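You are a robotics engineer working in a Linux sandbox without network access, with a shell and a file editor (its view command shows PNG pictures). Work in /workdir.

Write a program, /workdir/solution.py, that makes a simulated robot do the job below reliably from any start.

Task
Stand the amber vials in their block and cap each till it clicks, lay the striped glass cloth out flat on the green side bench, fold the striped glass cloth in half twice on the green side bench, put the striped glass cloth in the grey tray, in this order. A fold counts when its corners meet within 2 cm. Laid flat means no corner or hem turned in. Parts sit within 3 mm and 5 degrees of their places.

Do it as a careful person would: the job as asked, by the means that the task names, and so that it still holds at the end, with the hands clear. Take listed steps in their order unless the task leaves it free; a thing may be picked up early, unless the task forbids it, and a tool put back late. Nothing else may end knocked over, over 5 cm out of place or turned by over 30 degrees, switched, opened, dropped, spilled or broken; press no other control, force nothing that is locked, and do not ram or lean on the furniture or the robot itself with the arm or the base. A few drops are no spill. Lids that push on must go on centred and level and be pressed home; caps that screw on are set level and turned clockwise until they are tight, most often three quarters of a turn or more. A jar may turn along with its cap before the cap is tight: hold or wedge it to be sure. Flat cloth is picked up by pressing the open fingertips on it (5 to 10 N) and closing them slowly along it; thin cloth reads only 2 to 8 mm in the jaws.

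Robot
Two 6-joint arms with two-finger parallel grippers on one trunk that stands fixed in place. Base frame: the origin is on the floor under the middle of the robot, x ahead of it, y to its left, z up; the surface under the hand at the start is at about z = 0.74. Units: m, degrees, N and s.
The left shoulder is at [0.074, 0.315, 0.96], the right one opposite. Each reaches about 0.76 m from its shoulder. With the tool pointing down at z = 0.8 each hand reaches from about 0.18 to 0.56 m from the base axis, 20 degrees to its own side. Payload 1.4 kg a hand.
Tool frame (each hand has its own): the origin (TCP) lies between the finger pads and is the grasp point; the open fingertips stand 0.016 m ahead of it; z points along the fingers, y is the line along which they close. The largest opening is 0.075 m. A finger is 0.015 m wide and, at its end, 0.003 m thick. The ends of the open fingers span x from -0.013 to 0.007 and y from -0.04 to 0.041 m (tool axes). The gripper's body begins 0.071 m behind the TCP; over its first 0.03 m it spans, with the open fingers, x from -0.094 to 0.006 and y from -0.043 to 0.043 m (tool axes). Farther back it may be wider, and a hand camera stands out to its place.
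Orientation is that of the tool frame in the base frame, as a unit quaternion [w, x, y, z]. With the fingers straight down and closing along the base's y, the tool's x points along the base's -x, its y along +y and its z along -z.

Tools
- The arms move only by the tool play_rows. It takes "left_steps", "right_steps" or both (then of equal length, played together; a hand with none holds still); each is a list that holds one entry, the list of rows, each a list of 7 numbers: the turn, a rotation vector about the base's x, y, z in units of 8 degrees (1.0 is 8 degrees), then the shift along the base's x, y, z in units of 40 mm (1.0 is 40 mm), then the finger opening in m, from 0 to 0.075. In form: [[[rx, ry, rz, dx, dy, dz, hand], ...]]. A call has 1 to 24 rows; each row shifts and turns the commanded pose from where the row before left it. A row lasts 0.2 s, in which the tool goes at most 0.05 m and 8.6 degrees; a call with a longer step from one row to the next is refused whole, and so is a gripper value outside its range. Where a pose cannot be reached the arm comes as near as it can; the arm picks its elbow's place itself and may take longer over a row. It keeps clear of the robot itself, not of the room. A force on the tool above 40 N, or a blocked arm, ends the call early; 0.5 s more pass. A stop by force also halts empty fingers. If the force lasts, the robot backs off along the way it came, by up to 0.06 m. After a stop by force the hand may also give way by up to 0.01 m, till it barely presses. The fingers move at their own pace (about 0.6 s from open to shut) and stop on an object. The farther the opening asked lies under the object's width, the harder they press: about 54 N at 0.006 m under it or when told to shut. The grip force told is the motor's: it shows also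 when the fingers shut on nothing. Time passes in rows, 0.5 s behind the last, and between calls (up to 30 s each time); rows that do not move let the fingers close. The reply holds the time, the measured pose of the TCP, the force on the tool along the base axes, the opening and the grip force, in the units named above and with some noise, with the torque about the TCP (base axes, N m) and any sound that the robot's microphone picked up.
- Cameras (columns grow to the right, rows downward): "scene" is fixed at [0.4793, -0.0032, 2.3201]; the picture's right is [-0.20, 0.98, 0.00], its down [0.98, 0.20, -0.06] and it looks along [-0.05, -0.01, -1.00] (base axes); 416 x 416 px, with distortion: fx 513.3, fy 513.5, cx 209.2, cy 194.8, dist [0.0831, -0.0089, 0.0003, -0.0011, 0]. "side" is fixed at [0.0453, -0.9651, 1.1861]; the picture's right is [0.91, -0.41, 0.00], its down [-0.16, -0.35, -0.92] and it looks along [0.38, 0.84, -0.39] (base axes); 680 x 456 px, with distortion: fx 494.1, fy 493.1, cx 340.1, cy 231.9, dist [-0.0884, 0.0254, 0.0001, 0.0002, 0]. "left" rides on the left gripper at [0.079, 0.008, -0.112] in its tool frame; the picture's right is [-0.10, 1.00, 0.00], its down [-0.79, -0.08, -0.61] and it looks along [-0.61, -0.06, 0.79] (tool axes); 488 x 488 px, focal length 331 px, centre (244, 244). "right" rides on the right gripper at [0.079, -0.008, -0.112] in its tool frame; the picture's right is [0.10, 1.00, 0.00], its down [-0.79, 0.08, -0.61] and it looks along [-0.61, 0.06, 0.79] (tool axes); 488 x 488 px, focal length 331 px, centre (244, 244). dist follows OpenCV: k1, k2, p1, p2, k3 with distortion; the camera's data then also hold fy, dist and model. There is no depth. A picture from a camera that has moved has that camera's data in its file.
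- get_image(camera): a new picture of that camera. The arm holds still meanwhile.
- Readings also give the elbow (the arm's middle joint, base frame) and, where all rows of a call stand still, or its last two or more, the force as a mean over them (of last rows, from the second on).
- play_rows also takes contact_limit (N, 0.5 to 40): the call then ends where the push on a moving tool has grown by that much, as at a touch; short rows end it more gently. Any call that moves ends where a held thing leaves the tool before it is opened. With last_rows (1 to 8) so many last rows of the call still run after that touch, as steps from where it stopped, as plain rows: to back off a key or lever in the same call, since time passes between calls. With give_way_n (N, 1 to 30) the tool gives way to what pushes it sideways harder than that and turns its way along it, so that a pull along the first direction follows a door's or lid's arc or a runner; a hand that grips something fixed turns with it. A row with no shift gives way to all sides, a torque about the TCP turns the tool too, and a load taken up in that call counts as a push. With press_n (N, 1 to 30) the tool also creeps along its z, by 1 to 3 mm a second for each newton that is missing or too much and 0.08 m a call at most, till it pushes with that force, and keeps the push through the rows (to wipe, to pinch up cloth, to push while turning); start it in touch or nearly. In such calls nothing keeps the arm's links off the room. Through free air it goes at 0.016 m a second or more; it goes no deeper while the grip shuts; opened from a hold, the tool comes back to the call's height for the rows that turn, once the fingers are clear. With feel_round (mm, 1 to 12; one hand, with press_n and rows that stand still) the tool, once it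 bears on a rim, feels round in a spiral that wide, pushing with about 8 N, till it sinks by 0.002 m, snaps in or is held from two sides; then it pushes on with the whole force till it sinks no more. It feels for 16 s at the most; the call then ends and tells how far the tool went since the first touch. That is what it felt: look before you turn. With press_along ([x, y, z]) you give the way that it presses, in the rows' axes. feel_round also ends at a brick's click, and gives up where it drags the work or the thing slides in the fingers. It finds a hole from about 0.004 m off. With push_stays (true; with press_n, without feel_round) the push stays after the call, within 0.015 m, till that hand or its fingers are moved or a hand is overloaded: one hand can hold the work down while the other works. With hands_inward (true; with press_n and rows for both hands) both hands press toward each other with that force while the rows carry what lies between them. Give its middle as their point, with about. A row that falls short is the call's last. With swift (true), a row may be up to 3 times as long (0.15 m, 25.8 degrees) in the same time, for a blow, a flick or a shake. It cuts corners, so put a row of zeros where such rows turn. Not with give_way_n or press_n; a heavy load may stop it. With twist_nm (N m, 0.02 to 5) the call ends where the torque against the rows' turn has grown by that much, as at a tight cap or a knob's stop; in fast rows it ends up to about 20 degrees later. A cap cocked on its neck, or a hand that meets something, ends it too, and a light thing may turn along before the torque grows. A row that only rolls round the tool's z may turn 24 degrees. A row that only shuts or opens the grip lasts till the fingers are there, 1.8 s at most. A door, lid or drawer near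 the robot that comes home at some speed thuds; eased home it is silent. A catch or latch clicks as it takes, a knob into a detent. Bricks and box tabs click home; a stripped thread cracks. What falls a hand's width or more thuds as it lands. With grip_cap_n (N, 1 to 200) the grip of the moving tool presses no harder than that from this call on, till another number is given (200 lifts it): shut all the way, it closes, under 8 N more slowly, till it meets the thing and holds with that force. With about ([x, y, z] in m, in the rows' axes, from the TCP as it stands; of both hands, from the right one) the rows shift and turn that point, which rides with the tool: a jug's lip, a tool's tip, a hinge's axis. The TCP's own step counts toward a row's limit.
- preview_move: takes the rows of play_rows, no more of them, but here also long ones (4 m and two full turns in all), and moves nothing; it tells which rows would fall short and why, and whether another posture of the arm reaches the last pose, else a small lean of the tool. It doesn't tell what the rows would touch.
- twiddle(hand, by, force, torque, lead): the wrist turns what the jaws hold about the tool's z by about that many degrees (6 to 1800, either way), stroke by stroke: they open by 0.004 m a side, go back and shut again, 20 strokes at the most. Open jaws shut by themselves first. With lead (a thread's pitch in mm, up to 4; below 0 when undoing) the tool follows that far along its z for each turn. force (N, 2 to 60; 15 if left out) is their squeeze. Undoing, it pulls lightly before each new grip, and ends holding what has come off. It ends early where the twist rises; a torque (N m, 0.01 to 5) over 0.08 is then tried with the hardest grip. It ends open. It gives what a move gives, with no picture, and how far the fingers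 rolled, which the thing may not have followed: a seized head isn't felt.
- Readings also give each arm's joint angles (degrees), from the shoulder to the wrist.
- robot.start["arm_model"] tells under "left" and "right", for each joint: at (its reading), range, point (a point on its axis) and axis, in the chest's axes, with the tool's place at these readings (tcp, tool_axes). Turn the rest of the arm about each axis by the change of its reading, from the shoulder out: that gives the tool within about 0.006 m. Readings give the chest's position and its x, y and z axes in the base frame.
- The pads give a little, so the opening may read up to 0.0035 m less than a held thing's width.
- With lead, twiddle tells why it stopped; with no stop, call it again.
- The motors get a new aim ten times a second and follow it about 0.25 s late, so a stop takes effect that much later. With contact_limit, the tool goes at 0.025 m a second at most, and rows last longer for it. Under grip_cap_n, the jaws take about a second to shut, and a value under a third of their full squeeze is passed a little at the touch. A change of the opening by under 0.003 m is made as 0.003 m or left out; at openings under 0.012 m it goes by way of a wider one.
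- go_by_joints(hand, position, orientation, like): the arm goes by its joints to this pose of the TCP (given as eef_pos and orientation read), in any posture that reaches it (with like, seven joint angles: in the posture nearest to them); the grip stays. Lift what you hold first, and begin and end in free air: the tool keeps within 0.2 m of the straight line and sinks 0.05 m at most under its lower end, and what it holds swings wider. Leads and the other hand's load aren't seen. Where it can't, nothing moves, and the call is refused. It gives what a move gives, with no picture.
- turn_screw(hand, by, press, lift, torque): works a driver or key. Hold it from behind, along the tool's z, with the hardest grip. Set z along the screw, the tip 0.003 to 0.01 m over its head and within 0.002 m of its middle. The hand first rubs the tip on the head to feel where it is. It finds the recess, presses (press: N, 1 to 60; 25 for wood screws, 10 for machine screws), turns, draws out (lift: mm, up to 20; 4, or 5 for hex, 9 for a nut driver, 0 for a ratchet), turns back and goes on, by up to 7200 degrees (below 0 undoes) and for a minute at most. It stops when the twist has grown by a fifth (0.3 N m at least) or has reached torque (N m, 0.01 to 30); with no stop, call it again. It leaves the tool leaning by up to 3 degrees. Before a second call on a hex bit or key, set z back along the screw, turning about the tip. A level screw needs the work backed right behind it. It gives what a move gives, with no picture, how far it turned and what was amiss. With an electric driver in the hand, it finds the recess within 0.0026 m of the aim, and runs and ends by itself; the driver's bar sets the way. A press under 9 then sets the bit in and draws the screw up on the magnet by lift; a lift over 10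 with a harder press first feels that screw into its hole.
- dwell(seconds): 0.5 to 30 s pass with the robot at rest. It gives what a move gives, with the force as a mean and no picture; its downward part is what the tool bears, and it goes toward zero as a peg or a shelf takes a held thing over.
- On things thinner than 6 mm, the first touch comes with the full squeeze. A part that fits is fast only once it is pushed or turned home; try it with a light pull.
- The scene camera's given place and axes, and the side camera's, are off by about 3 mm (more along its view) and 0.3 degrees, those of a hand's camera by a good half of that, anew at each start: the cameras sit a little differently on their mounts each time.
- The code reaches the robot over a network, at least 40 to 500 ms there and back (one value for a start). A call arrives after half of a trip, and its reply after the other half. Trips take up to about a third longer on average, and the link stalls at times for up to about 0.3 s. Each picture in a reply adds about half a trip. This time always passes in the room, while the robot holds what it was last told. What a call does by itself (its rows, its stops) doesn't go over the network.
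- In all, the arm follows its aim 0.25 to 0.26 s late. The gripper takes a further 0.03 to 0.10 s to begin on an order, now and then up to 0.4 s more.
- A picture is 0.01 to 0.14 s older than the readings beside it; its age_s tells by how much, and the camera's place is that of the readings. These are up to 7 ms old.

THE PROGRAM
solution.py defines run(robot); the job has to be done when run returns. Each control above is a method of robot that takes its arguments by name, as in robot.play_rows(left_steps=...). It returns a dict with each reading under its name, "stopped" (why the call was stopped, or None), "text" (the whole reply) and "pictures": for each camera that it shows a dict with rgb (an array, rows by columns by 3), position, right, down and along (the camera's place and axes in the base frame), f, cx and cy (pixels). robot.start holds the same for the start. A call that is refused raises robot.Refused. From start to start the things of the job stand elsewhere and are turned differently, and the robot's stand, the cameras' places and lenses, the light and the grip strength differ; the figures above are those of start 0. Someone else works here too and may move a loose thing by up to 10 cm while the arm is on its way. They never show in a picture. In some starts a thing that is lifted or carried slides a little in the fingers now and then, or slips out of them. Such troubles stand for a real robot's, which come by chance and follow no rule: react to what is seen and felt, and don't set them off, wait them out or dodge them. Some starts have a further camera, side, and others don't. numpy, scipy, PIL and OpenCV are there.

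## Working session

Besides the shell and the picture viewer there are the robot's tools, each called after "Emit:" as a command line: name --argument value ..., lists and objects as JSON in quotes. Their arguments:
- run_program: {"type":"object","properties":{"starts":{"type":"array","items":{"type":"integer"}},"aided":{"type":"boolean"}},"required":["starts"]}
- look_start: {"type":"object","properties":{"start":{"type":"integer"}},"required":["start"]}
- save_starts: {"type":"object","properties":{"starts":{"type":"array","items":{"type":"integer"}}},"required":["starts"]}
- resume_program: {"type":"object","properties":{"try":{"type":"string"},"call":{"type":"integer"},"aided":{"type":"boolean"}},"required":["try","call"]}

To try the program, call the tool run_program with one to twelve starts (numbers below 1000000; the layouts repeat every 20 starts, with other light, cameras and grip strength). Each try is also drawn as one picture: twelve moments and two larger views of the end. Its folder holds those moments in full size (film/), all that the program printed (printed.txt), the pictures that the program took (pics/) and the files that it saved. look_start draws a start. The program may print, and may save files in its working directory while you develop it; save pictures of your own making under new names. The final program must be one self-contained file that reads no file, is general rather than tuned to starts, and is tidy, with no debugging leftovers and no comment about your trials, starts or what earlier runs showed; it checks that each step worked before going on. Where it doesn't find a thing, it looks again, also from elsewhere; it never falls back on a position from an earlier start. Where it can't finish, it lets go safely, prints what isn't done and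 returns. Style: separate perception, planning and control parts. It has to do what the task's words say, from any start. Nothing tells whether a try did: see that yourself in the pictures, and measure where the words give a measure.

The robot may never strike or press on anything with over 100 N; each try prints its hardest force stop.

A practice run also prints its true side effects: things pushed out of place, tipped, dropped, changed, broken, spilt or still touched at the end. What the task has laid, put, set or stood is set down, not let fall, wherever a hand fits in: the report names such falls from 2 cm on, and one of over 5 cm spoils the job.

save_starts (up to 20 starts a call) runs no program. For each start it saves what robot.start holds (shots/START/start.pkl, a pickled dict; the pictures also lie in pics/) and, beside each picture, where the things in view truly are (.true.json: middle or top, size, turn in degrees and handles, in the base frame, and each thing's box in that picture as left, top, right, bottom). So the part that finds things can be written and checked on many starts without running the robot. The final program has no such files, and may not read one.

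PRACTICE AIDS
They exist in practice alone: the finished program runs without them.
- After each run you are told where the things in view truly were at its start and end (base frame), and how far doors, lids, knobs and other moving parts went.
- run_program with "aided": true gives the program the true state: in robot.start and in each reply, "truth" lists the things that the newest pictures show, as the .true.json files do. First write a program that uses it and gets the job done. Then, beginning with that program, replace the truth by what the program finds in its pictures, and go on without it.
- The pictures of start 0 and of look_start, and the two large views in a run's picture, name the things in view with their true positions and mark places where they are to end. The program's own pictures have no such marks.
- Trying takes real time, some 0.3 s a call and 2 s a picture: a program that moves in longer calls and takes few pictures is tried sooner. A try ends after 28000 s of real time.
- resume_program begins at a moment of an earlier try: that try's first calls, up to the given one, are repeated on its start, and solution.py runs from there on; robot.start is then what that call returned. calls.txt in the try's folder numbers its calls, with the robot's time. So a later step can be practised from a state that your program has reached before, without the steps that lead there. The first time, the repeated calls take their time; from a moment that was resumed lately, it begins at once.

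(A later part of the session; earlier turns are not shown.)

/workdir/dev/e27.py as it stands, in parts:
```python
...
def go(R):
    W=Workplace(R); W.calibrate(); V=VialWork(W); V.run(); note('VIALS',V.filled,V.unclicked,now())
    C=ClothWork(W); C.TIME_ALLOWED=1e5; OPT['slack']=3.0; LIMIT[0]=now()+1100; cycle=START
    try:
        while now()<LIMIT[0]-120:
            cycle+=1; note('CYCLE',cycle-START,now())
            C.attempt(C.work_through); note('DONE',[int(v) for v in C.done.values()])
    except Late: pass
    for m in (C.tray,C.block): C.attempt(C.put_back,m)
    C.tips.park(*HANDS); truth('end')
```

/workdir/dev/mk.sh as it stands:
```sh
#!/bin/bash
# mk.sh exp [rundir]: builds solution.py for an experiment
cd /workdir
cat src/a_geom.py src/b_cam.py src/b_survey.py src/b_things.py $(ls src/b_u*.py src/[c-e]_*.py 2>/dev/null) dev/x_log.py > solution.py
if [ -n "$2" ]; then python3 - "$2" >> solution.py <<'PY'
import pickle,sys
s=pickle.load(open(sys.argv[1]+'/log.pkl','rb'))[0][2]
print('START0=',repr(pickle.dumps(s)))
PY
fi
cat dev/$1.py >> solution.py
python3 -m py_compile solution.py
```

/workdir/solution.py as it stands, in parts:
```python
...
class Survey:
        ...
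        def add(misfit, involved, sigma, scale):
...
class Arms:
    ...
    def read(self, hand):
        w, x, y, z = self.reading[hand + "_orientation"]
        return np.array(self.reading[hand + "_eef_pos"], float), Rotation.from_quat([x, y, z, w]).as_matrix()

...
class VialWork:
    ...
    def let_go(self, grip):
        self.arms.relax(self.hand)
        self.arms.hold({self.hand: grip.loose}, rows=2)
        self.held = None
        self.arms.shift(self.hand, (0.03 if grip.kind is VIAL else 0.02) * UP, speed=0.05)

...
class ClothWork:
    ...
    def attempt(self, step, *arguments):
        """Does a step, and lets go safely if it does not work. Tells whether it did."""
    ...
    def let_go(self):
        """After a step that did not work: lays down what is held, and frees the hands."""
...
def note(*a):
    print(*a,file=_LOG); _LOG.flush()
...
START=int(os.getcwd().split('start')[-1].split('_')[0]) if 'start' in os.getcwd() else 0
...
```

```bash
cd /workdir; ls runs | tail -30; ls dev
```

```text
023_start171
023_start173
023_start176
023_start178
024_start178
025_start169
026_start208
026_start216
026_start218
026_start230
026_start238
026_start248
026_start250
026_start258
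026_start268
026_start270
026_start276
026_start278
027_start300
027_start301
027_start303
027_start305
027_start306
027_start307
027_start308
027_start310
027_start312
027_start313
027_start316
027_start319
alt.py
cache
cal.pkl
cal.py
cal_true.pkl
crop.py
dry.py
e1.py
e10.py
e11.py
e12.py
e13.py
e14.py
e15.py
e16.py
e17.py
e18.py
e2.py
e27.py
e3.py
e4.py
e5.py
e6.py
e7.py
e8.py
e9.py
ed.py
grid.py
k0.py
keep.py
ld.py
lib.py
looks.py
looks_018.pkl
m0.png
m1.png
m2.png
m3.png
m4.png
maps.py
maps_020.pkl
mk.sh
mo.py
mont.py
old_ctrl.py
p27.py
pic.py
pick.py
pnp.pkl
rp.py
sheet.py
sides.py
spheres.pkl
t_b.py
t_b2.py
t_body.py
t_body2.py
t_c.py
t_clear.py
t_col.py
t_cor.py
t_cor2.py
t_cross.py
t_cross2.py
t_cross3.py
t_d.py
t_diag.py
t_e.py
t_ear.py
t_edge.py
t_f.py
t_f1.py
t_f2.py
t_fit.py
t_flat.py
t_fold.py
t_g.py
t_g2.py
t_h.py
t_hang.py
t_heap.py
t_hist.py
t_hung.py
t_j.py
t_k.py
t_k2.py
t_lag.py
t_lay.py
t_lay2.py
t_look.py
t_m.py
t_map.py
t_mid.py
t_o.py
t_p.py
t_pair.py
t_pair2.py
t_pinch.py
t_pnp.py
t_pol.py
t_pol2.py
t_probe.py
t_probe2.py
t_probe3.py
t_probe4.py
t_probe5.py
t_q1.py
t_q2.py
t_r2.py
t_roll.py
t_room.py
t_room2.py
t_s.py
t_seam.py
t_seam2.py
t_seam3.py
t_seam4.py
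t_slip.py
t_stiff.py
t_str.py
t_tail.py
t_tip.py
t_trunk.py
t_v.py
t_v2.py
t_w.py
t_x.py
t_z.py
t_z2.py
tickets
v.png
x_cloth.py
x_core.py
x_log.py
zoom.py
```

```bash
cd /workdir && python3 - <<'E'
s=open('dev/e27.py').read()
s=s.replace("""            C.attempt(C.work_through); note('DONE',[int(v) for v in C.done.values()])
""","""            try: C.attempt(C.work_through)
            except Late: raise
            except Exception:
                note('CRASH',traceback.format_exc()); crashes+=1
                if crashes>3: break
                C.let_go()
            note('DONE',[int(v) for v in C.done.values()])
""").replace("cycle=START\n","cycle=START; crashes=0\n")
open('dev/e28.py','w').write(s)
E
bash dev/mk.sh e28 && tail -22 solution.py && cp -r src src_028 && python3 - <<'E'
# crude check for names that are never defined
import ast,builtins
src=open('/workdir/solution.py').read(); t=ast.parse(src)
defined=set(dir(builtins))
for n in ast.walk(t):
    if isinstance(n,(ast.FunctionDef,ast.ClassDef)): defined.add(n.name)
    if isinstance(n,ast.Name) and isinstance(n.ctx,ast.Store): defined.add(n.id)
    if isinstance(n,ast.arg): defined.add(n.arg)
    if isinstance(n,ast.alias): defined.add((n.asname or n.name).split('.')[0])
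    if isinstance(n,ast.ExceptHandler) and n.name: defined.add(n.name)
print({n.id for n in ast.walk(t) if isinstance(n,ast.Name) and isinstance(n.ctx,ast.Load) and n.id not in defined})
attrs={n.attr for n in ast.walk(t) if isinstance(n,ast.Attribute) and isinstance(n.ctx,ast.Store)}|defined
print(sorted({n.attr for n in ast.walk(t) if isinstance(n,ast.Attribute) and isinstance(n.ctx,ast.Load) and n.attr not in attrs and not (isinstance(n.value,ast.Name) and n.value.id in('np','cv2','ndimage'))}))
E
```

```text
        OPT.update({k:float(RNG.choice(v)) for k,v in KEYS[tag].items()}); note(NAMES[tag],{k:OPT[k] for k in KEYS[tag]},g if g is not None else ''); return
    if now()>LIMIT[0]: raise Late()
    note('V',tag,dict(side=int(g.side),merit=round(float(g.merit),1),m=[round(float(t.match),2) for t in g.tips.values()]))
def tell_quad(q): note('Q %.2f'%q.seen.area,np.round(q.sides*1e3),np.round(q.matches,2),'%.0f %.0f'%(q.bulge*1e3,q.dent*1e3),'flat' if q.is_flat(.8) else '')
_done=SpreadPlan.is_done
SpreadPlan.is_done=lambda s,q:_done(s,q) or (s.open_looks>9 and q.is_open())
def go(R):
    W=Workplace(R); W.calibrate(); V=VialWork(W); V.run(); note('VIALS',V.filled,V.unclicked,now())
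    C=ClothWork(W); C.TIME_ALLOWED=1e5; OPT['slack']=3.0; LIMIT[0]=now()+1100; cycle=START; crashes=0
    try:
        while now()<LIMIT[0]-120:
            cycle+=1; note('CYCLE',cycle-START,now())
            try: C.attempt(C.work_through)
            except Late: raise
            except Exception:
                note('CRASH',traceback.format_exc()); crashes+=1
                if crashes>3: break
                C.let_go()
            note('DONE',[int(v) for v in C.done.values()])
    except Late: pass
    for m in (C.tray,C.block): C.attempt(C.put_back,m)
    C.tips.park(*HANDS); truth('end')
set()
['T', 'append', 'argmax', 'argmin', 'as_matrix', 'as_rotvec', 'astype', 'default_rng', 'dump', 'flush', 'format_exc', 'from_matrix', 'from_quat', 'fromkeys', 'get', 'get_image', 'getcwd', 'go_by_joints', 'lstsq', 'play_rows', 'pop', 'ravel', 'remove', 'replace', 'reshape', 'split', 'startswith', 'svd', 'tobytes', 'tolist', 'update']
```

Emit:
run_program --starts '[320,321,322,324,326,328,329,330,333,334,336,338]' --aided true

```text
start 320: the program ran to its end; ended at 1612 s after 954 calls; force stops 0; side effects: none; picture: runs/028_start320/film.png
truly, at the start (base frame, m): amber vial middle [0.515, 0.42, 0.766], turned 52.0 degrees; amber vial middle [0.289, 0.198, 0.766], turned 8.0 degrees; amber vial middle [0.665, 0.475, 0.766], turned -99.0 degrees; amber vial middle [0.597, 0.507, 0.766], turned 42.0 degrees; white snap cap middle [0.367, 0.4, 0.746], turned 42.0 degrees; white snap cap middle [0.497, 0.167, 0.746], turned -69.0 degrees; white snap cap middle [0.316, 0.267, 0.746], turned 51.0 degrees; white snap cap middle [0.392, 0.197, 0.746], turned -103.0 degrees; striped glass cloth middle [0.489, -0.044, 0.763], its own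 corners [[0.587, -0.025, 0.741], [0.57, -0.131, 0.741], [0.483, -0.042, 0.785], [0.416, 0.075, 0.742]], 23% lying open; green side bench top [0.542, 0.01, 0.74], turned -90.0 degrees; grey tray top [0.472, -0.409, 0.744], turned -94.0 degrees; long vial block middle [0.442, 0.38, 0.751], turned -90.0 degrees
truly, at the end (base frame, m): amber vial middle [0.442, 0.365, 0.772], turned 101.0 degrees; amber vial middle [0.443, 0.322, 0.772], turned 34.0 degrees; amber vial middle [0.443, 0.448, 0.772], turned -84.0 degrees; amber vial middle [0.442, 0.406, 0.772], turned 61.0 degrees; white snap cap middle [0.442, 0.365, 0.795], turned 24.0 degrees; white snap cap middle [0.443, 0.448, 0.795], turned -11.0 degrees; white snap cap middle [0.443, 0.322, 0.795], turned 60.0 degrees; white snap cap middle [0.442, 0.406, 0.795], turned -84.0 degrees; striped glass cloth middle [0.472, 0.018, 0.743], its own corners [[0.298, 0.249, 0.742], [0.624, 0.249, 0.741], [0.588, -0.206, 0.75], [0.367, -0.181, 0.742]], 87% lying open; green side bench top [0.542, 0.01, 0.74], turned -90.0 degrees; grey tray top [0.474, -0.413, 0.744], turned -94.0 degrees; long vial block middle [0.443, 0.385, 0.751], turned -90.0 degrees; grey tray middle [0.474, -0.413, 0.755], turned -94.0 degrees

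start 321: the program ran to its end; ended at 1593 s after 1025 calls; force stops 1, the hardest at 40 N; side effects: none; picture: runs/028_start321/film.png
truly, at the start (base frame, m): amber vial middle [0.39, 0.589, 0.766], turned -47.0 degrees; amber vial middle [0.596, 0.54, 0.766], turned -127.0 degrees; amber vial middle [0.554, 0.588, 0.766], turned 1.0 degrees; amber vial middle [0.515, 0.471, 0.766], turned -142.0 degrees; white snap cap middle [0.446, 0.196, 0.746], turned 1.0 degrees; white snap cap middle [0.294, 0.512, 0.746], turned -32.0 degrees; white snap cap middle [0.317, 0.378, 0.746], turned 79.0 degrees; white snap cap middle [0.262, 0.36, 0.746], turned 68.0 degrees; striped glass cloth middle [0.484, 0.062, 0.76], its own corners [[0.588, 0.021, 0.741], [0.509, -0.054, 0.762], [0.453, 0.102, 0.785], [0.49, 0.187, 0.741]], 23% lying open; green side bench top [0.542, 0.01, 0.74], turned -90.0 degrees; grey tray top [0.496, -0.39, 0.744], turned -80.0 degrees; long vial block middle [0.442, 0.38, 0.751], turned -90.0 degrees
truly, at the end (base frame, m): amber vial middle [0.441, 0.323, 0.772], turned -88.0 degrees; amber vial middle [0.441, 0.449, 0.772], turned -132.0 degrees; amber vial middle [0.441, 0.407, 0.772], turned 12.0 degrees; amber vial middle [0.441, 0.364, 0.772], turned -123.0 degrees; white snap cap middle [0.441, 0.449, 0.795], turned -115.0 degrees; white snap cap middle [0.441, 0.407, 0.795], turned -76.0 degrees; white snap cap middle [0.441, 0.364, 0.795], turned 61.0 degrees; white snap cap middle [0.441, 0.323, 0.795], turned 51.0 degrees; striped glass cloth middle [0.486, -0.389, 0.748], its own corners [[0.597, -0.451, 0.75], [0.586, -0.436, 0.751], [0.624, -0.449, 0.745], [0.597, -0.438, 0.755]], 28%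 lying open; green side bench top [0.542, 0.01, 0.74], turned -90.0 degrees; grey tray top [0.488, -0.387, 0.744], turned -79.0 degrees; long vial block middle [0.442, 0.386, 0.751], turned -90.0 degrees; grey tray middle [0.488, -0.387, 0.755], turned -79.0 degrees

start 322: the program ran to its end; ended at 1489 s after 899 calls; force stops 0; side effects: none; picture: runs/028_start322/film.png
truly, at the start (base frame, m): amber vial middle [0.512, 0.531, 0.766], turned -118.0 degrees; amber vial middle [0.303, 0.291, 0.766], turned -128.0 degrees; amber vial middle [0.478, 0.473, 0.766], turned 55.0 degrees; amber vial middle [0.538, 0.198, 0.766], turned 138.0 degrees; white snap cap middle [0.268, 0.493, 0.746], turned -164.0 degrees; white snap cap middle [0.308, 0.362, 0.746], turned 178.0 degrees; white snap cap middle [0.442, 0.258, 0.746], turned 18.0 degrees; white snap cap middle [0.512, 0.348, 0.746], turned 155.0 degrees; striped glass cloth middle [0.437, -0.021, 0.76], its own corners [[0.548, -0.038, 0.741], [0.484, -0.122, 0.741], [0.432, -0.01, 0.783], [0.366, 0.124, 0.741]], 26% lying open; green side bench top [0.492, 0.01, 0.74], turned -90.0 degrees; grey tray top [0.461, -0.309, 0.744], turned -107.0 degrees; long vial block middle [0.392, 0.38, 0.751], turned -90.0 degrees; grey tray middle [0.461, -0.309, 0.755], turned -107.0 degrees
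truly, at the end (base frame, m): amber vial middle [0.396, 0.449, 0.772], turned -144.0 degrees; amber vial middle [0.397, 0.323, 0.772], turned -125.0 degrees; amber vial middle [0.397, 0.365, 0.772], turned 75.0 degrees; amber vial middle [0.396, 0.407, 0.772], turned 150.0 degrees; white snap cap middle [0.397, 0.365, 0.795], turned 143.0 degrees; white snap cap middle [0.397, 0.323, 0.795], turned 103.0 degrees; white snap cap middle [0.396, 0.407, 0.795], turned 24.0 degrees; white snap cap middle [0.396, 0.449, 0.795], turned -170.0 degrees; striped glass cloth middle [0.579, 0.007, 0.751], its own corners [[0.615, 0.29, 0.741], [0.412, 0.055, 0.753], [0.57, -0.217, 0.741], [0.582, -0.055, 0.765]], 35% lying open; green side bench top [0.492, 0.01, 0.74], turned -90.0 degrees; grey tray top [0.457, -0.315, 0.744], turned -107.0 degrees; long vial block middle [0.397, 0.386, 0.751], turned -90.0 degrees; grey tray middle [0.457, -0.315, 0.755], turned -107.0 degrees

start 324: the program ran to its end; ended at 1711 s after 925 calls; force stops 0; side effects: none; picture: runs/028_start324/film.png
truly, at the start (base frame, m): amber vial middle [0.343, 0.385, 0.766], turned -177.0 degrees; amber vial middle [0.585, 0.19, 0.766], turned 149.0 degrees; amber vial middle [0.355, 0.505, 0.766], turned -74.0 degrees; amber vial middle [0.368, 0.283, 0.766], turned 83.0 degrees; white snap cap middle [0.422, 0.194, 0.746], turned -39.0 degrees; white snap cap middle [0.353, 0.214, 0.746], turned 129.0 degrees; white snap cap middle [0.435, 0.528, 0.746], turned 178.0 degrees; white snap cap middle [0.635, 0.428, 0.746], turned -114.0 degrees; striped glass cloth middle [0.466, 0.012, 0.761], its own corners [[0.581, -0.015, 0.741], [0.501, -0.1, 0.746],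 [0.477, 0.011, 0.805], [0.438, 0.166, 0.745]], 25% lying open; green side bench top [0.542, -0.04, 0.74], turned -90.0 degrees; grey tray top [0.43, -0.48, 0.744], turned -91.0 degrees; long vial block middle [0.442, 0.33, 0.751], turned -90.0 degrees
truly, at the end (base frame, m): amber vial middle [0.44, 0.27, 0.772], turned 166.0 degrees; amber vial middle [0.441, 0.396, 0.772], turned 155.0 degrees; amber vial middle [0.44, 0.354, 0.772], turned -68.0 degrees; amber vial middle [0.441, 0.313, 0.772], turned 126.0 degrees; white snap cap middle [0.441, 0.313, 0.795], turned 38.0 degrees; white snap cap middle [0.44, 0.27, 0.795], turned 146.0 degrees; white snap cap middle [0.44, 0.354, 0.795], turned 146.0 degrees; white snap cap middle [0.441, 0.396, 0.795], turned -127.0 degrees; striped glass cloth middle [0.41, -0.474, 0.748], its own corners [[0.508, -0.548, 0.763], [0.508, -0.556, 0.75], [0.531, -0.558, 0.751], [0.531, -0.553, 0.75]], 28% lying open; green side bench top [0.542, -0.04, 0.74], turned -90.0 degrees; grey tray top [0.425, -0.471, 0.744], turned -89.0 degrees; grey tray middle [0.425, -0.471, 0.755], turned -89.0 degrees; long vial block middle [0.441, 0.333, 0.751], turned -90.0 degrees

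start 326: the program ran to its end; ended at 1568 s after 1065 calls; force stops 2, the hardest at 40 N; side effects: none; picture: runs/028_start326/film.png
truly, at the start (base frame, m): amber vial middle [0.404, 0.37, 0.766], turned 63.0 degrees; amber vial middle [0.602, 0.161, 0.766], turned -163.0 degrees; amber vial middle [0.351, 0.264, 0.766], turned -37.0 degrees; amber vial middle [0.685, 0.243, 0.766], turned 32.0 degrees; white snap cap middle [0.484, 0.112, 0.746], turned 130.0 degrees; white snap cap middle [0.652, 0.122, 0.746], turned -30.0 degrees; white snap cap middle [0.602, 0.332, 0.746], turned 6.0 degrees; white snap cap middle [0.401, 0.43, 0.746], turned -67.0 degrees; striped glass cloth middle [0.552, -0.146, 0.759], its own corners [[0.655, -0.107, 0.741], [0.653, -0.216, 0.741], [0.506, -0.116, 0.757], [0.436, -0.028, 0.742]], 26% lying open; green side bench top [0.592, -0.09, 0.74], turned -90.0 degrees; grey tray top [0.511, -0.412, 0.744], turned -64.0 degrees; long vial block middle [0.492, 0.28, 0.751], turned -90.0 degrees
truly, at the end (base frame, m): amber vial middle [0.491, 0.26, 0.772], turned 92.0 degrees; amber vial middle [0.491, 0.301, 0.772], turned -127.0 degrees; amber vial middle [0.492, 0.218, 0.772], turned -28.0 degrees; amber vial middle [0.491, 0.344, 0.772], turned 69.0 degrees; white snap cap middle [0.491, 0.26, 0.795], turned 154.0 degrees; white snap cap middle [0.491, 0.344, 0.795], turned -12.0 degrees; white snap cap middle [0.491, 0.301, 0.795], turned -6.0 degrees; white snap cap middle [0.492, 0.218, 0.795], turned -86.0 degrees; striped glass cloth middle [0.477, 0.01, 0.743], its own corners [[0.634, -0.232, 0.746], [0.32, -0.213, 0.755], [0.32, 0.256, 0.744], [0.605, 0.233, 0.741]], 91%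 lying open; green side bench top [0.592, -0.09, 0.74], turned -90.0 degrees; grey tray top [0.508, -0.412, 0.744], turned -65.0 degrees; grey tray middle [0.508, -0.412, 0.755], turned -65.0 degrees; long vial block middle [0.491, 0.281, 0.751], turned -89.0 degrees

start 328: the program ran to its end; ended at 1599 s after 1103 calls; force stops 0; side effects: none; picture: runs/028_start328/film.png
truly, at the start (base frame, m): amber vial middle [0.352, 0.773, 0.766], turned 168.0 degrees; amber vial middle [0.424, 0.754, 0.766], turned 126.0 degrees; amber vial middle [0.639, 0.532, 0.766], turned -143.0 degrees; amber vial middle [0.301, 0.307, 0.766], turned -81.0 degrees; white snap cap middle [0.403, 0.313, 0.746], turned -37.0 degrees; white snap cap middle [0.514, 0.544, 0.746], turned 130.0 degrees; white snap cap middle [0.313, 0.543, 0.746], turned 125.0 degrees; white snap cap middle [0.49, 0.682, 0.746], turned 89.0 degrees; striped glass cloth middle [0.458, 0.165, 0.761], its own corners [[0.574, 0.171, 0.741], [0.547, 0.069, 0.747], [0.44, 0.181, 0.794], [0.399, 0.3, 0.741]], 26% lying open; green side bench top [0.492, 0.16, 0.74], turned -90.0 degrees; grey tray top [0.455, -0.147, 0.744], turned -90.0 degrees; long vial block middle [0.392, 0.53, 0.751], turned -90.0 degrees; grey tray middle [0.455, -0.147, 0.755], turned -90.0 degrees
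truly, at the end (base frame, m): amber vial middle [0.393, 0.507, 0.772], turned 143.0 degrees; amber vial middle [0.394, 0.549, 0.772], turned 104.0 degrees; amber vial middle [0.394, 0.591, 0.772], turned -170.0 degrees; amber vial middle [0.392, 0.466, 0.772], turned -83.0 degrees; white snap cap middle [0.392, 0.466, 0.795], turned -89.0 degrees; white snap cap middle [0.394, 0.549, 0.795], turned 101.0 degrees; white snap cap middle [0.393, 0.507, 0.795], turned 40.0 degrees; white snap cap middle [0.394, 0.591, 0.795], turned 28.0 degrees; striped glass cloth middle [0.376, 0.131, 0.746], its own corners [[0.459, -0.027, 0.744], [0.45, -0.031, 0.748], [0.453, 0.347, 0.744], [0.427, 0.335, 0.751]], 40% lying open; green side bench top [0.492, 0.16, 0.74], turned -90.0 degrees; grey tray top [0.458, -0.157, 0.744], turned -90.0 degrees; long vial block middle [0.394, 0.528, 0.751], turned -91.0 degrees

start 329: the program ran to its end; ended at 1580 s after 842 calls; force stops 0; side effects: none; picture: runs/028_start329/film.png
truly, at the start (base frame, m): amber vial middle [0.523, 0.394, 0.766], turned 145.0 degrees; amber vial middle [0.408, 0.372, 0.766], turned 6.0 degrees; amber vial middle [0.633, 0.032, 0.766], turned 15.0 degrees; amber vial middle [0.244, 0.224, 0.766], turned 166.0 degrees; white snap cap middle [0.333, 0.451, 0.746], turned 93.0 degrees; white snap cap middle [0.492, 0.165, 0.746], turned 51.0 degrees; white snap cap middle [0.295, 0.215, 0.746], turned -14.0 degrees; white snap cap middle [0.605, 0.186, 0.746], turned -94.0 degrees; striped glass cloth middle [0.403, -0.215, 0.763], its own corners [[0.511, -0.236, 0.741], [0.452, -0.331, 0.741], [0.393, -0.2, 0.781], [0.354, -0.07, 0.741]], 25% lying open; green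 side bench top [0.492, -0.14, 0.74], turned -90.0 degrees; grey tray top [0.505, -0.545, 0.744], turned -94.0 degrees; long vial block middle [0.392, 0.23, 0.751], turned -90.0 degrees
truly, at the end (base frame, m): amber vial middle [0.394, 0.248, 0.772], turned 175.0 degrees; amber vial middle [0.395, 0.206, 0.772], turned 35.0 degrees; amber vial middle [0.393, 0.29, 0.772], turned 81.0 degrees; amber vial middle [0.396, 0.164, 0.772], turned -170.0 degrees; white snap cap middle [0.395, 0.206, 0.795], turned 65.0 degrees; white snap cap middle [0.394, 0.248, 0.795], turned 70.0 degrees; white snap cap middle [0.396, 0.164, 0.795], turned 7.0 degrees; white snap cap middle [0.393, 0.29, 0.795], turned -80.0 degrees; striped glass cloth middle [0.429, -0.012, 0.744], its own corners [[0.596, -0.242, 0.741], [0.291, -0.201, 0.741], [0.289, 0.231, 0.741], [0.526, 0.206, 0.755]], 85% lying open; green side bench top [0.492, -0.14, 0.74], turned -90.0 degrees; grey tray top [0.504, -0.542, 0.744], turned -94.0 degrees; long vial block middle [0.395, 0.227, 0.751], turned -88.0 degrees; grey tray middle [0.504, -0.542, 0.755], turned -94.0 degrees

start 330: the program ran to its end; ended at 1637 s after 970 calls; force stops 1, the hardest at 40 N; side effects: none; picture: runs/028_start330/film.png
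truly, at the start (base frame, m): amber vial middle [0.547, 0.601, 0.766], turned 95.0 degrees; amber vial middle [0.438, 0.768, 0.766], turned -45.0 degrees; amber vial middle [0.282, 0.803, 0.766], turned 100.0 degrees; amber vial middle [0.566, 0.736, 0.766], turned -168.0 degrees; white snap cap middle [0.317, 0.576, 0.746], turned -165.0 degrees; white snap cap middle [0.291, 0.678, 0.746], turned -72.0 degrees; white snap cap middle [0.506, 0.534, 0.746], turned -97.0 degrees; white snap cap middle [0.394, 0.395, 0.746], turned -45.0 degrees; striped glass cloth middle [0.405, 0.214, 0.762], its own corners [[0.516, 0.213, 0.741], [0.479, 0.123, 0.741], [0.381, 0.224, 0.754], [0.354, 0.362, 0.743]], 25% lying open; green side bench top [0.492, 0.26, 0.74], turned -90.0 degrees; grey tray top [0.52, -0.15, 0.744], turned -116.0 degrees; long vial block middle [0.392, 0.63, 0.751], turned -90.0 degrees; grey tray middle [0.52, -0.15, 0.755], turned -116.0 degrees
truly, at the end (base frame, m): amber vial middle [0.392, 0.609, 0.772], turned 104.0 degrees; amber vial middle [0.393, 0.651, 0.772], turned -68.0 degrees; amber vial middle [0.392, 0.567, 0.772], turned 45.0 degrees; amber vial middle [0.392, 0.694, 0.772], turned 112.0 degrees; white snap cap middle [0.392, 0.609, 0.795], turned 118.0 degrees; white snap cap middle [0.393, 0.651, 0.795], turned -131.0 degrees; white snap cap middle [0.392, 0.694, 0.795], turned -124.0 degrees; white snap cap middle [0.392, 0.567, 0.795], turned -69.0 degrees; striped glass cloth middle [0.457, 0.105, 0.747], its own corners [[0.387, -0.057, 0.741], [0.613, -0.05, 0.741], [0.606, 0.305, 0.741], [0.295, 0.287, 0.741]], 68% lying open; green side bench top [0.492, 0.26, 0.74], turned -90.0 degrees; grey tray top [0.518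, -0.156, 0.744], turned -116.0 degrees; long vial block middle [0.392, 0.63, 0.751], turned -90.0 degrees; blue box middle [0.142, -0.785, 0.767], turned -90.0 degrees

start 333: the program ran to its end; ended at 1673 s after 967 calls; force stops 0; side effects: none; picture: runs/028_start333/film.png
truly, at the start (base frame, m): amber vial middle [0.349, -0.102, 0.766], turned 133.0 degrees; amber vial middle [0.43, 0.275, 0.766], turned -140.0 degrees; amber vial middle [0.646, 0.044, 0.766], turned 18.0 degrees; amber vial middle [0.555, 0.194, 0.766], turned 116.0 degrees; white snap cap middle [0.699, 0.242, 0.746], turned 57.0 degrees; white snap cap middle [0.351, -0.012, 0.746], turned 128.0 degrees; white snap cap middle [0.337, 0.348, 0.746], turned -16.0 degrees; white snap cap middle [0.367, 0.141, 0.746], turned -171.0 degrees; striped glass cloth middle [0.476, -0.306, 0.76], its own corners [[0.587, -0.305, 0.741], [0.534, -0.406, 0.741], [0.44, -0.28, 0.787], [0.419, -0.162, 0.746]], 25% lying open; green side bench top [0.592, -0.24, 0.74], turned -90.0 degrees; grey tray top [0.621, -0.606, 0.744], turned -111.0 degrees; long vial block middle [0.492, 0.13, 0.751], turned -90.0 degrees
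truly, at the end (base frame, m): amber vial middle [0.498, 0.105, 0.772], turned -172.0 degrees; amber vial middle [0.498, 0.062, 0.772], turned -135.0 degrees; amber vial middle [0.496, 0.188, 0.772], turned 61.0 degrees; amber vial middle [0.497, 0.147, 0.772], turned 171.0 degrees; white snap cap middle [0.496, 0.188, 0.795], turned 35.0 degrees; white snap cap middle [0.497, 0.147, 0.795], turned 177.0 degrees; white snap cap middle [0.498, 0.062, 0.795], turned -25.0 degrees; white snap cap middle [0.498, 0.105, 0.795], turned -153.0 degrees; striped glass cloth middle [0.474, -0.009, 0.749], its own corners [[0.646, -0.216, 0.741], [0.319, -0.174, 0.741], [0.414, 0.254, 0.741], [0.533, 0.038, 0.743]], 60% lying open; green side bench top [0.592, -0.24, 0.74], turned -90.0 degrees; grey tray top [0.621, -0.602, 0.744], turned -111.0 degrees

start 334: the program ran to its end; ended at 1604 s after 945 calls; force stops 0; side effects: none; picture: runs/028_start334/film.png
truly, at the start (base frame, m): amber vial middle [0.333, 0.371, 0.766], turned -68.0 degrees; amber vial middle [0.316, 0.428, 0.766], turned -43.0 degrees; amber vial middle [0.563, 0.461, 0.766], turned 88.0 degrees; amber vial middle [0.515, 0.538, 0.766], turned -7.0 degrees; white snap cap middle [0.421, 0.524, 0.746], turned 178.0 degrees; white snap cap middle [0.587, 0.14, 0.746], turned 165.0 degrees; white snap cap middle [0.503, 0.112, 0.746], turned -10.0 degrees; white snap cap middle [0.475, 0.264, 0.746], turned -144.0 degrees; striped glass cloth middle [0.427, -0.049, 0.759], its own corners [[0.542, -0.077, 0.741], [0.486, -0.167, 0.741], [0.415, -0.031, 0.763], [0.374, 0.092, 0.745]], 26% lying open; green side bench top [0.492, 0.01, 0.74], turned -90.0 degrees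; grey tray top [0.495, -0.328, 0.744], turned -83.0 degrees; long vial block middle [0.392, 0.38, 0.751], turned -90.0 degrees; grey tray middle [0.495, -0.328, 0.755], turned -83.0 degrees
truly, at the end (base frame, m): amber vial middle [0.399, 0.321, 0.772], turned -81.0 degrees; amber vial middle [0.399, 0.364, 0.772], turned -34.0 degrees; amber vial middle [0.399, 0.448, 0.772], turned 61.0 degrees; amber vial middle [0.398, 0.406, 0.772], turned -44.0 degrees; white snap cap middle [0.399, 0.364, 0.795], turned -175.0 degrees; white snap cap middle [0.399, 0.448, 0.795], turned -178.0 degrees; white snap cap middle [0.398, 0.406, 0.795], turned 13.0 degrees; white snap cap middle [0.399, 0.321, 0.795], turned -140.0 degrees; striped glass cloth middle [0.455, -0.057, 0.751], its own corners [[0.526, -0.143, 0.767], [0.437, -0.064, 0.758], [0.327, 0.147, 0.741], [0.411, 0.046, 0.748]], 29% lying open; green side bench top [0.492, 0.01, 0.74], turned -90.0 degrees; grey tray top [0.495, -0.335, 0.744], turned -83.0 degrees; long vial block middle [0.398, 0.385, 0.751], turned -90.0 degrees; grey tray middle [0.495, -0.335, 0.755], turned -83.0 degrees

start 336: the program ran to its end; ended at 1581 s after 859 calls; force stops 0; side effects: none; picture: runs/028_start336/film.png
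truly, at the start (base frame, m): amber vial middle [0.381, 0.581, 0.766], turned 13.0 degrees; amber vial middle [0.554, 0.512, 0.766], turned 167.0 degrees; amber vial middle [0.365, 0.385, 0.766], turned 48.0 degrees; amber vial middle [0.319, 0.278, 0.766], turned 15.0 degrees; white snap cap middle [0.306, 0.455, 0.746], turned 66.0 degrees; white snap cap middle [0.335, 0.53, 0.746], turned -110.0 degrees; white snap cap middle [0.601, 0.393, 0.746], turned 14.0 degrees; white snap cap middle [0.386, 0.285, 0.746], turned 176.0 degrees; striped glass cloth middle [0.521, 0.083, 0.763], its own corners [[0.627, 0.048, 0.741], [0.546, -0.036, 0.741], [0.489, 0.108, 0.79], [0.51, 0.217, 0.743]], 24% lying open; grey tray top [0.527, -0.203, 0.744], turned -96.0 degrees; long vial block middle [0.442, 0.48, 0.751], turned -90.0 degrees; grey tray middle [0.527, -0.203, 0.755], turned -96.0 degrees
truly, at the end (base frame, m): amber vial middle [0.451, 0.501, 0.772], turned 14.0 degrees; amber vial middle [0.451, 0.543, 0.772], turned 132.0 degrees; amber vial middle [0.45, 0.459, 0.772], turned 71.0 degrees; amber vial middle [0.45, 0.417, 0.772], turned 19.0 degrees; white snap cap middle [0.45, 0.417, 0.795], turned 32.0 degrees; white snap cap middle [0.451, 0.501, 0.795], turned -152.0 degrees; white snap cap middle [0.451, 0.543, 0.795], turned 5.0 degrees; white snap cap middle [0.45, 0.459, 0.795], turned 177.0 degrees; striped glass cloth middle [0.347, -0.007, 0.751], its own corners [[0.265, 0.228, 0.741], [0.538, 0.104, 0.741], [0.376, -0.105, 0.75], [0.377, -0.091, 0.75]], 41% lying open; green side bench top [0.542, 0.11, 0.74], turned -90.0 degrees; grey tray top [0.527, -0.208, 0.744], turned -96.0 degrees; long vial block middle [0.45, 0.48, 0.751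], turned -91.0 degrees

start 338: the program ran to its end; ended at 1514 s after 921 calls; force stops 0; side effects: none; picture: runs/028_start338/film.png
truly, at the start (base frame, m): amber vial middle [0.415, 0.571, 0.766], turned -3.0 degrees; amber vial middle [0.334, 0.459, 0.766], turned 7.0 degrees; amber vial middle [0.418, 0.4, 0.766], turned 104.0 degrees; amber vial middle [0.485, 0.53, 0.766], turned -175.0 degrees; white snap cap middle [0.326, 0.281, 0.746], turned -18.0 degrees; white snap cap middle [0.351, 0.355, 0.746], turned 41.0 degrees; white snap cap middle [0.385, 0.458, 0.746], turned -88.0 degrees; white snap cap middle [0.616, 0.37, 0.746], turned 100.0 degrees; striped glass cloth middle [0.52, 0.01, 0.762], its own corners [[0.621, 0.027, 0.741], [0.6, -0.076, 0.746], [0.477, 0.024, 0.754], [0.429, 0.136, 0.745]], 27% lying open; green side bench top [0.592, 0.01, 0.74], turned -90.0 degrees; grey tray top [0.558, -0.298, 0.744], turned -90.0 degrees; long vial block middle [0.492, 0.38, 0.751], turned -90.0 degrees
truly, at the end (base frame, m): amber vial middle [0.495, 0.404, 0.772], turned -42.0 degrees; amber vial middle [0.493, 0.321, 0.772], turned -24.0 degrees; amber vial middle [0.494, 0.362, 0.772], turned 129.0 degrees; amber vial middle [0.494, 0.447, 0.772], turned -165.0 degrees; white snap cap middle [0.493, 0.321, 0.795], turned -14.0 degrees; white snap cap middle [0.494, 0.362, 0.795], turned 82.0 degrees; white snap cap middle [0.495, 0.404, 0.795], turned -115.0 degrees; white snap cap middle [0.494, 0.447, 0.795], turned 82.0 degrees; striped glass cloth middle [0.391, -0.005, 0.744], its own corners [[0.314, 0.276, 0.751], [0.551, 0.104, 0.741], [0.345, -0.29, 0.741], [0.509, -0.091, 0.741]], 54%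 lying open; green side bench top [0.592, 0.01, 0.74], turned -90.0 degrees; grey tray top [0.561, -0.302, 0.744], turned -90.0 degrees; long vial block middle [0.494, 0.384, 0.751], turned -91.0 degrees
```

```bash
cd /workdir; cat dev/t_hist.py; python3 dev/t_hist.py 028; grep -h -A8 CRASH runs/028_*/note.txt | head -40
```

```text
import re,sys,glob,numpy as np
for d in sorted(glob.glob('/workdir/runs/%s_start*'%sys.argv[1])):
    L=open(d+'/note.txt',errors='ignore').read().split('\n'); out=[]; n=0; on=False
    for l in L:
        if l.startswith('T look'): n=l.split()[3]
        if l.startswith('VIALS'): out.append('[V %d]'%float(l.split()[-1]))
        if l.startswith('Q '): a=float(l.split()[1]); out.append('%d%s'%(a*100,'F' if 'flat' in l else '')+('#'+n if len(sys.argv)>2 else ''))
        elif l.startswith('V '): v=eval(l.split(' ',2)[2]); out.append(l.split()[1][0]+{1:'<',-1:'>',0:''}[v['side']])
        elif l.startswith('FOLD'): out.append('FOLD'+l.split()[1])
        elif l.startswith('STOW'): out.append('STOW')
        elif l.startswith('TWEAK'): out.append('TW')
        elif l.startswith('CYCLE'): out.append('[C%s]'%l.split()[1])
        elif l.startswith('TROUBLE'): out.append('!'+('catch' if 'catch' in l else 'slip' if 'slip' in l or 'held thing' in l else 'reach' if 'reach' in l else 'nf' if 'not found' in l else l[8:40]))
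    print(d[-3:],' '.join(out)[:900])
320 !the vial has moved 0.075 !the vial is not where it was 0.0 [V 422] [C1] 24 h 43 e< !catch 45 e< !catch 45 e< 63 e> 96 e< !catch 96 e> 96 e< !catch 95 e< 96 e< 97 TW 98 e< !catch 95 e> 96 e< 97 FOLD1 49 FOLD2 26 STOW 28 [C2] 27 h 25 h 36 p 68 e> 86 e< 68 e> 88
321 !the vial has moved 0.075 [V 411] [C1] 23 h 43 p 46 e> 89 e< 91 e> 89 e> 89 TW 88 e> 89 TW 88 e> 89 e< 88 e> 89 FOLD1 44 [C2] 44 e> 90 e> 97 e< 93 e< !catch 90 e> 93 e< 96 TW 98 e< 96 e> 98F FOLD1 49 FOLD2 26 STOW 28
322 [V 324] [C1] 25 h 38 p 60 e> 73 e< 82 e< 99 e< 99 TW 100 e< 97 TW 98 e< 98 TW 99 e< 98 TW 98 e< 97 FOLD1 49 FOLD2 27 STOW 28 [C2] 28 h 24 h 35 p 55 p 44 e> 36
324 [V 359] [C1] 24 h 36 p 52 e> 86 e< 98 e< 97 TW 98 e< 98 TW 99 e< 97 TW 98 e< !catch 95 e> 96 e< !slip 88 p 53 p 56 h 33 p 55 p 56 h !slip 56 h 28 p 46 e> !catch 47 e> 89 FOLD1 49 FOLD2 27 STOW 27
326 [V 409] [C1] 28 h 39 p 55 p 56 h 37 p 56 e> 84 e< 99 e< 98 TW 100 e< 99 TW !reach [C2] 100 e< 99 e< 98 TW 100 e< 93 e> 100 FOLD1 49 FOLD2 26 STOW 27 [C3] 27 h !reach [C4] 22 h 39 p 55 e> 84 e< 99
328 !the vial has moved 0.075 [V 399] [C1] 26 h 42 e< 61 e> 98 e< 97 e< 98 TW 97 e< 97 TW 98 e< 98 TW 98 FOLD1 50 [C2] 50 e> 56 e> 61 e> 61 e> 61 p 55 e> 87 e> 89 e< 88 e> 97 e< 96 TW 98 e< 98 TW 98 e< 98 TW 98 e< 97 FOLD1 50
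329 [V 383] [C1] 25 h 37 p 55 p 54 e> 54 p 44 p 63 e> 60 p 71 e> 98 e> 98F FOLD1 49 FOLD2 30 [C2] 30 h 38 p 51 p 52 h 37 p 56 e> 96 e> 95 e< 97 TW 98
330 !the cap is not where it was 0.07 [V 445] [C1] 25 h 45 e< 56 e> 94 e< 97F FOLD1 49 FOLD2 25 STOW 27 [C2] 27 h 25 h 28 p 27 p 37 h 26 p 31 p 38 h 32 p 39 e> 92 e< 96 e< !catch 94 e> 94 e< 97 e< 96 TW !catch 96
333 !the vial did not go in 0.0235 !the cap has moved 0.0748 [V 506] [C1] 25 h 47 p 53 e> 93 e< 96 e< 97 e< 97 e< 97 e> 93 e> 92 TW 91 e< 98 e> 98 FOLD1 49 FOLD2 25 STOW 26 [C2] 26 h 20 h 36 p 53 e> 83 e< 77 e> 88 e< !catch 88
334 !the vial has moved 0.075 [V 414] [C1] 27 h 32 p 50 e> 88 e< 99 e> 99 TW 99 e> 97 TW 99 e> 98 TW 100 e> 98 TW 99 FOLD1 49 [C2] 49 e> !slip 46 e> 53 e< 49 e< 49 e< 49 p 32 e< 34 e< 34 p 41 p 38 h 30
336 [V 388] [C1] 25 h 56 p 55 e> 82 e< 96 e< 96 TW 99 e< 96 TW 98 e< 96 TW 99 e< 97 TW 99 e< 96 FOLD1 49 FOLD2 25 STOW 27 [C2] 27 h 23 h 19 h 32 e< 42 p 44 p 42
338 !the fingers did not get round th !the cap is not where it was 0.07 [V 349] [C1] 25 h 37 p !catch 37 p 51 e> 87 e< 97 e> 98 e< 96 TW 97 e< 95 TW 96 e< 96 TW 97 e< 97 TW 97 FOLD1 49 FOLD2 26 STOW 28 [C2] 27 h 21 h 32 p 53 p 53 h 44 p 55 p 55
```

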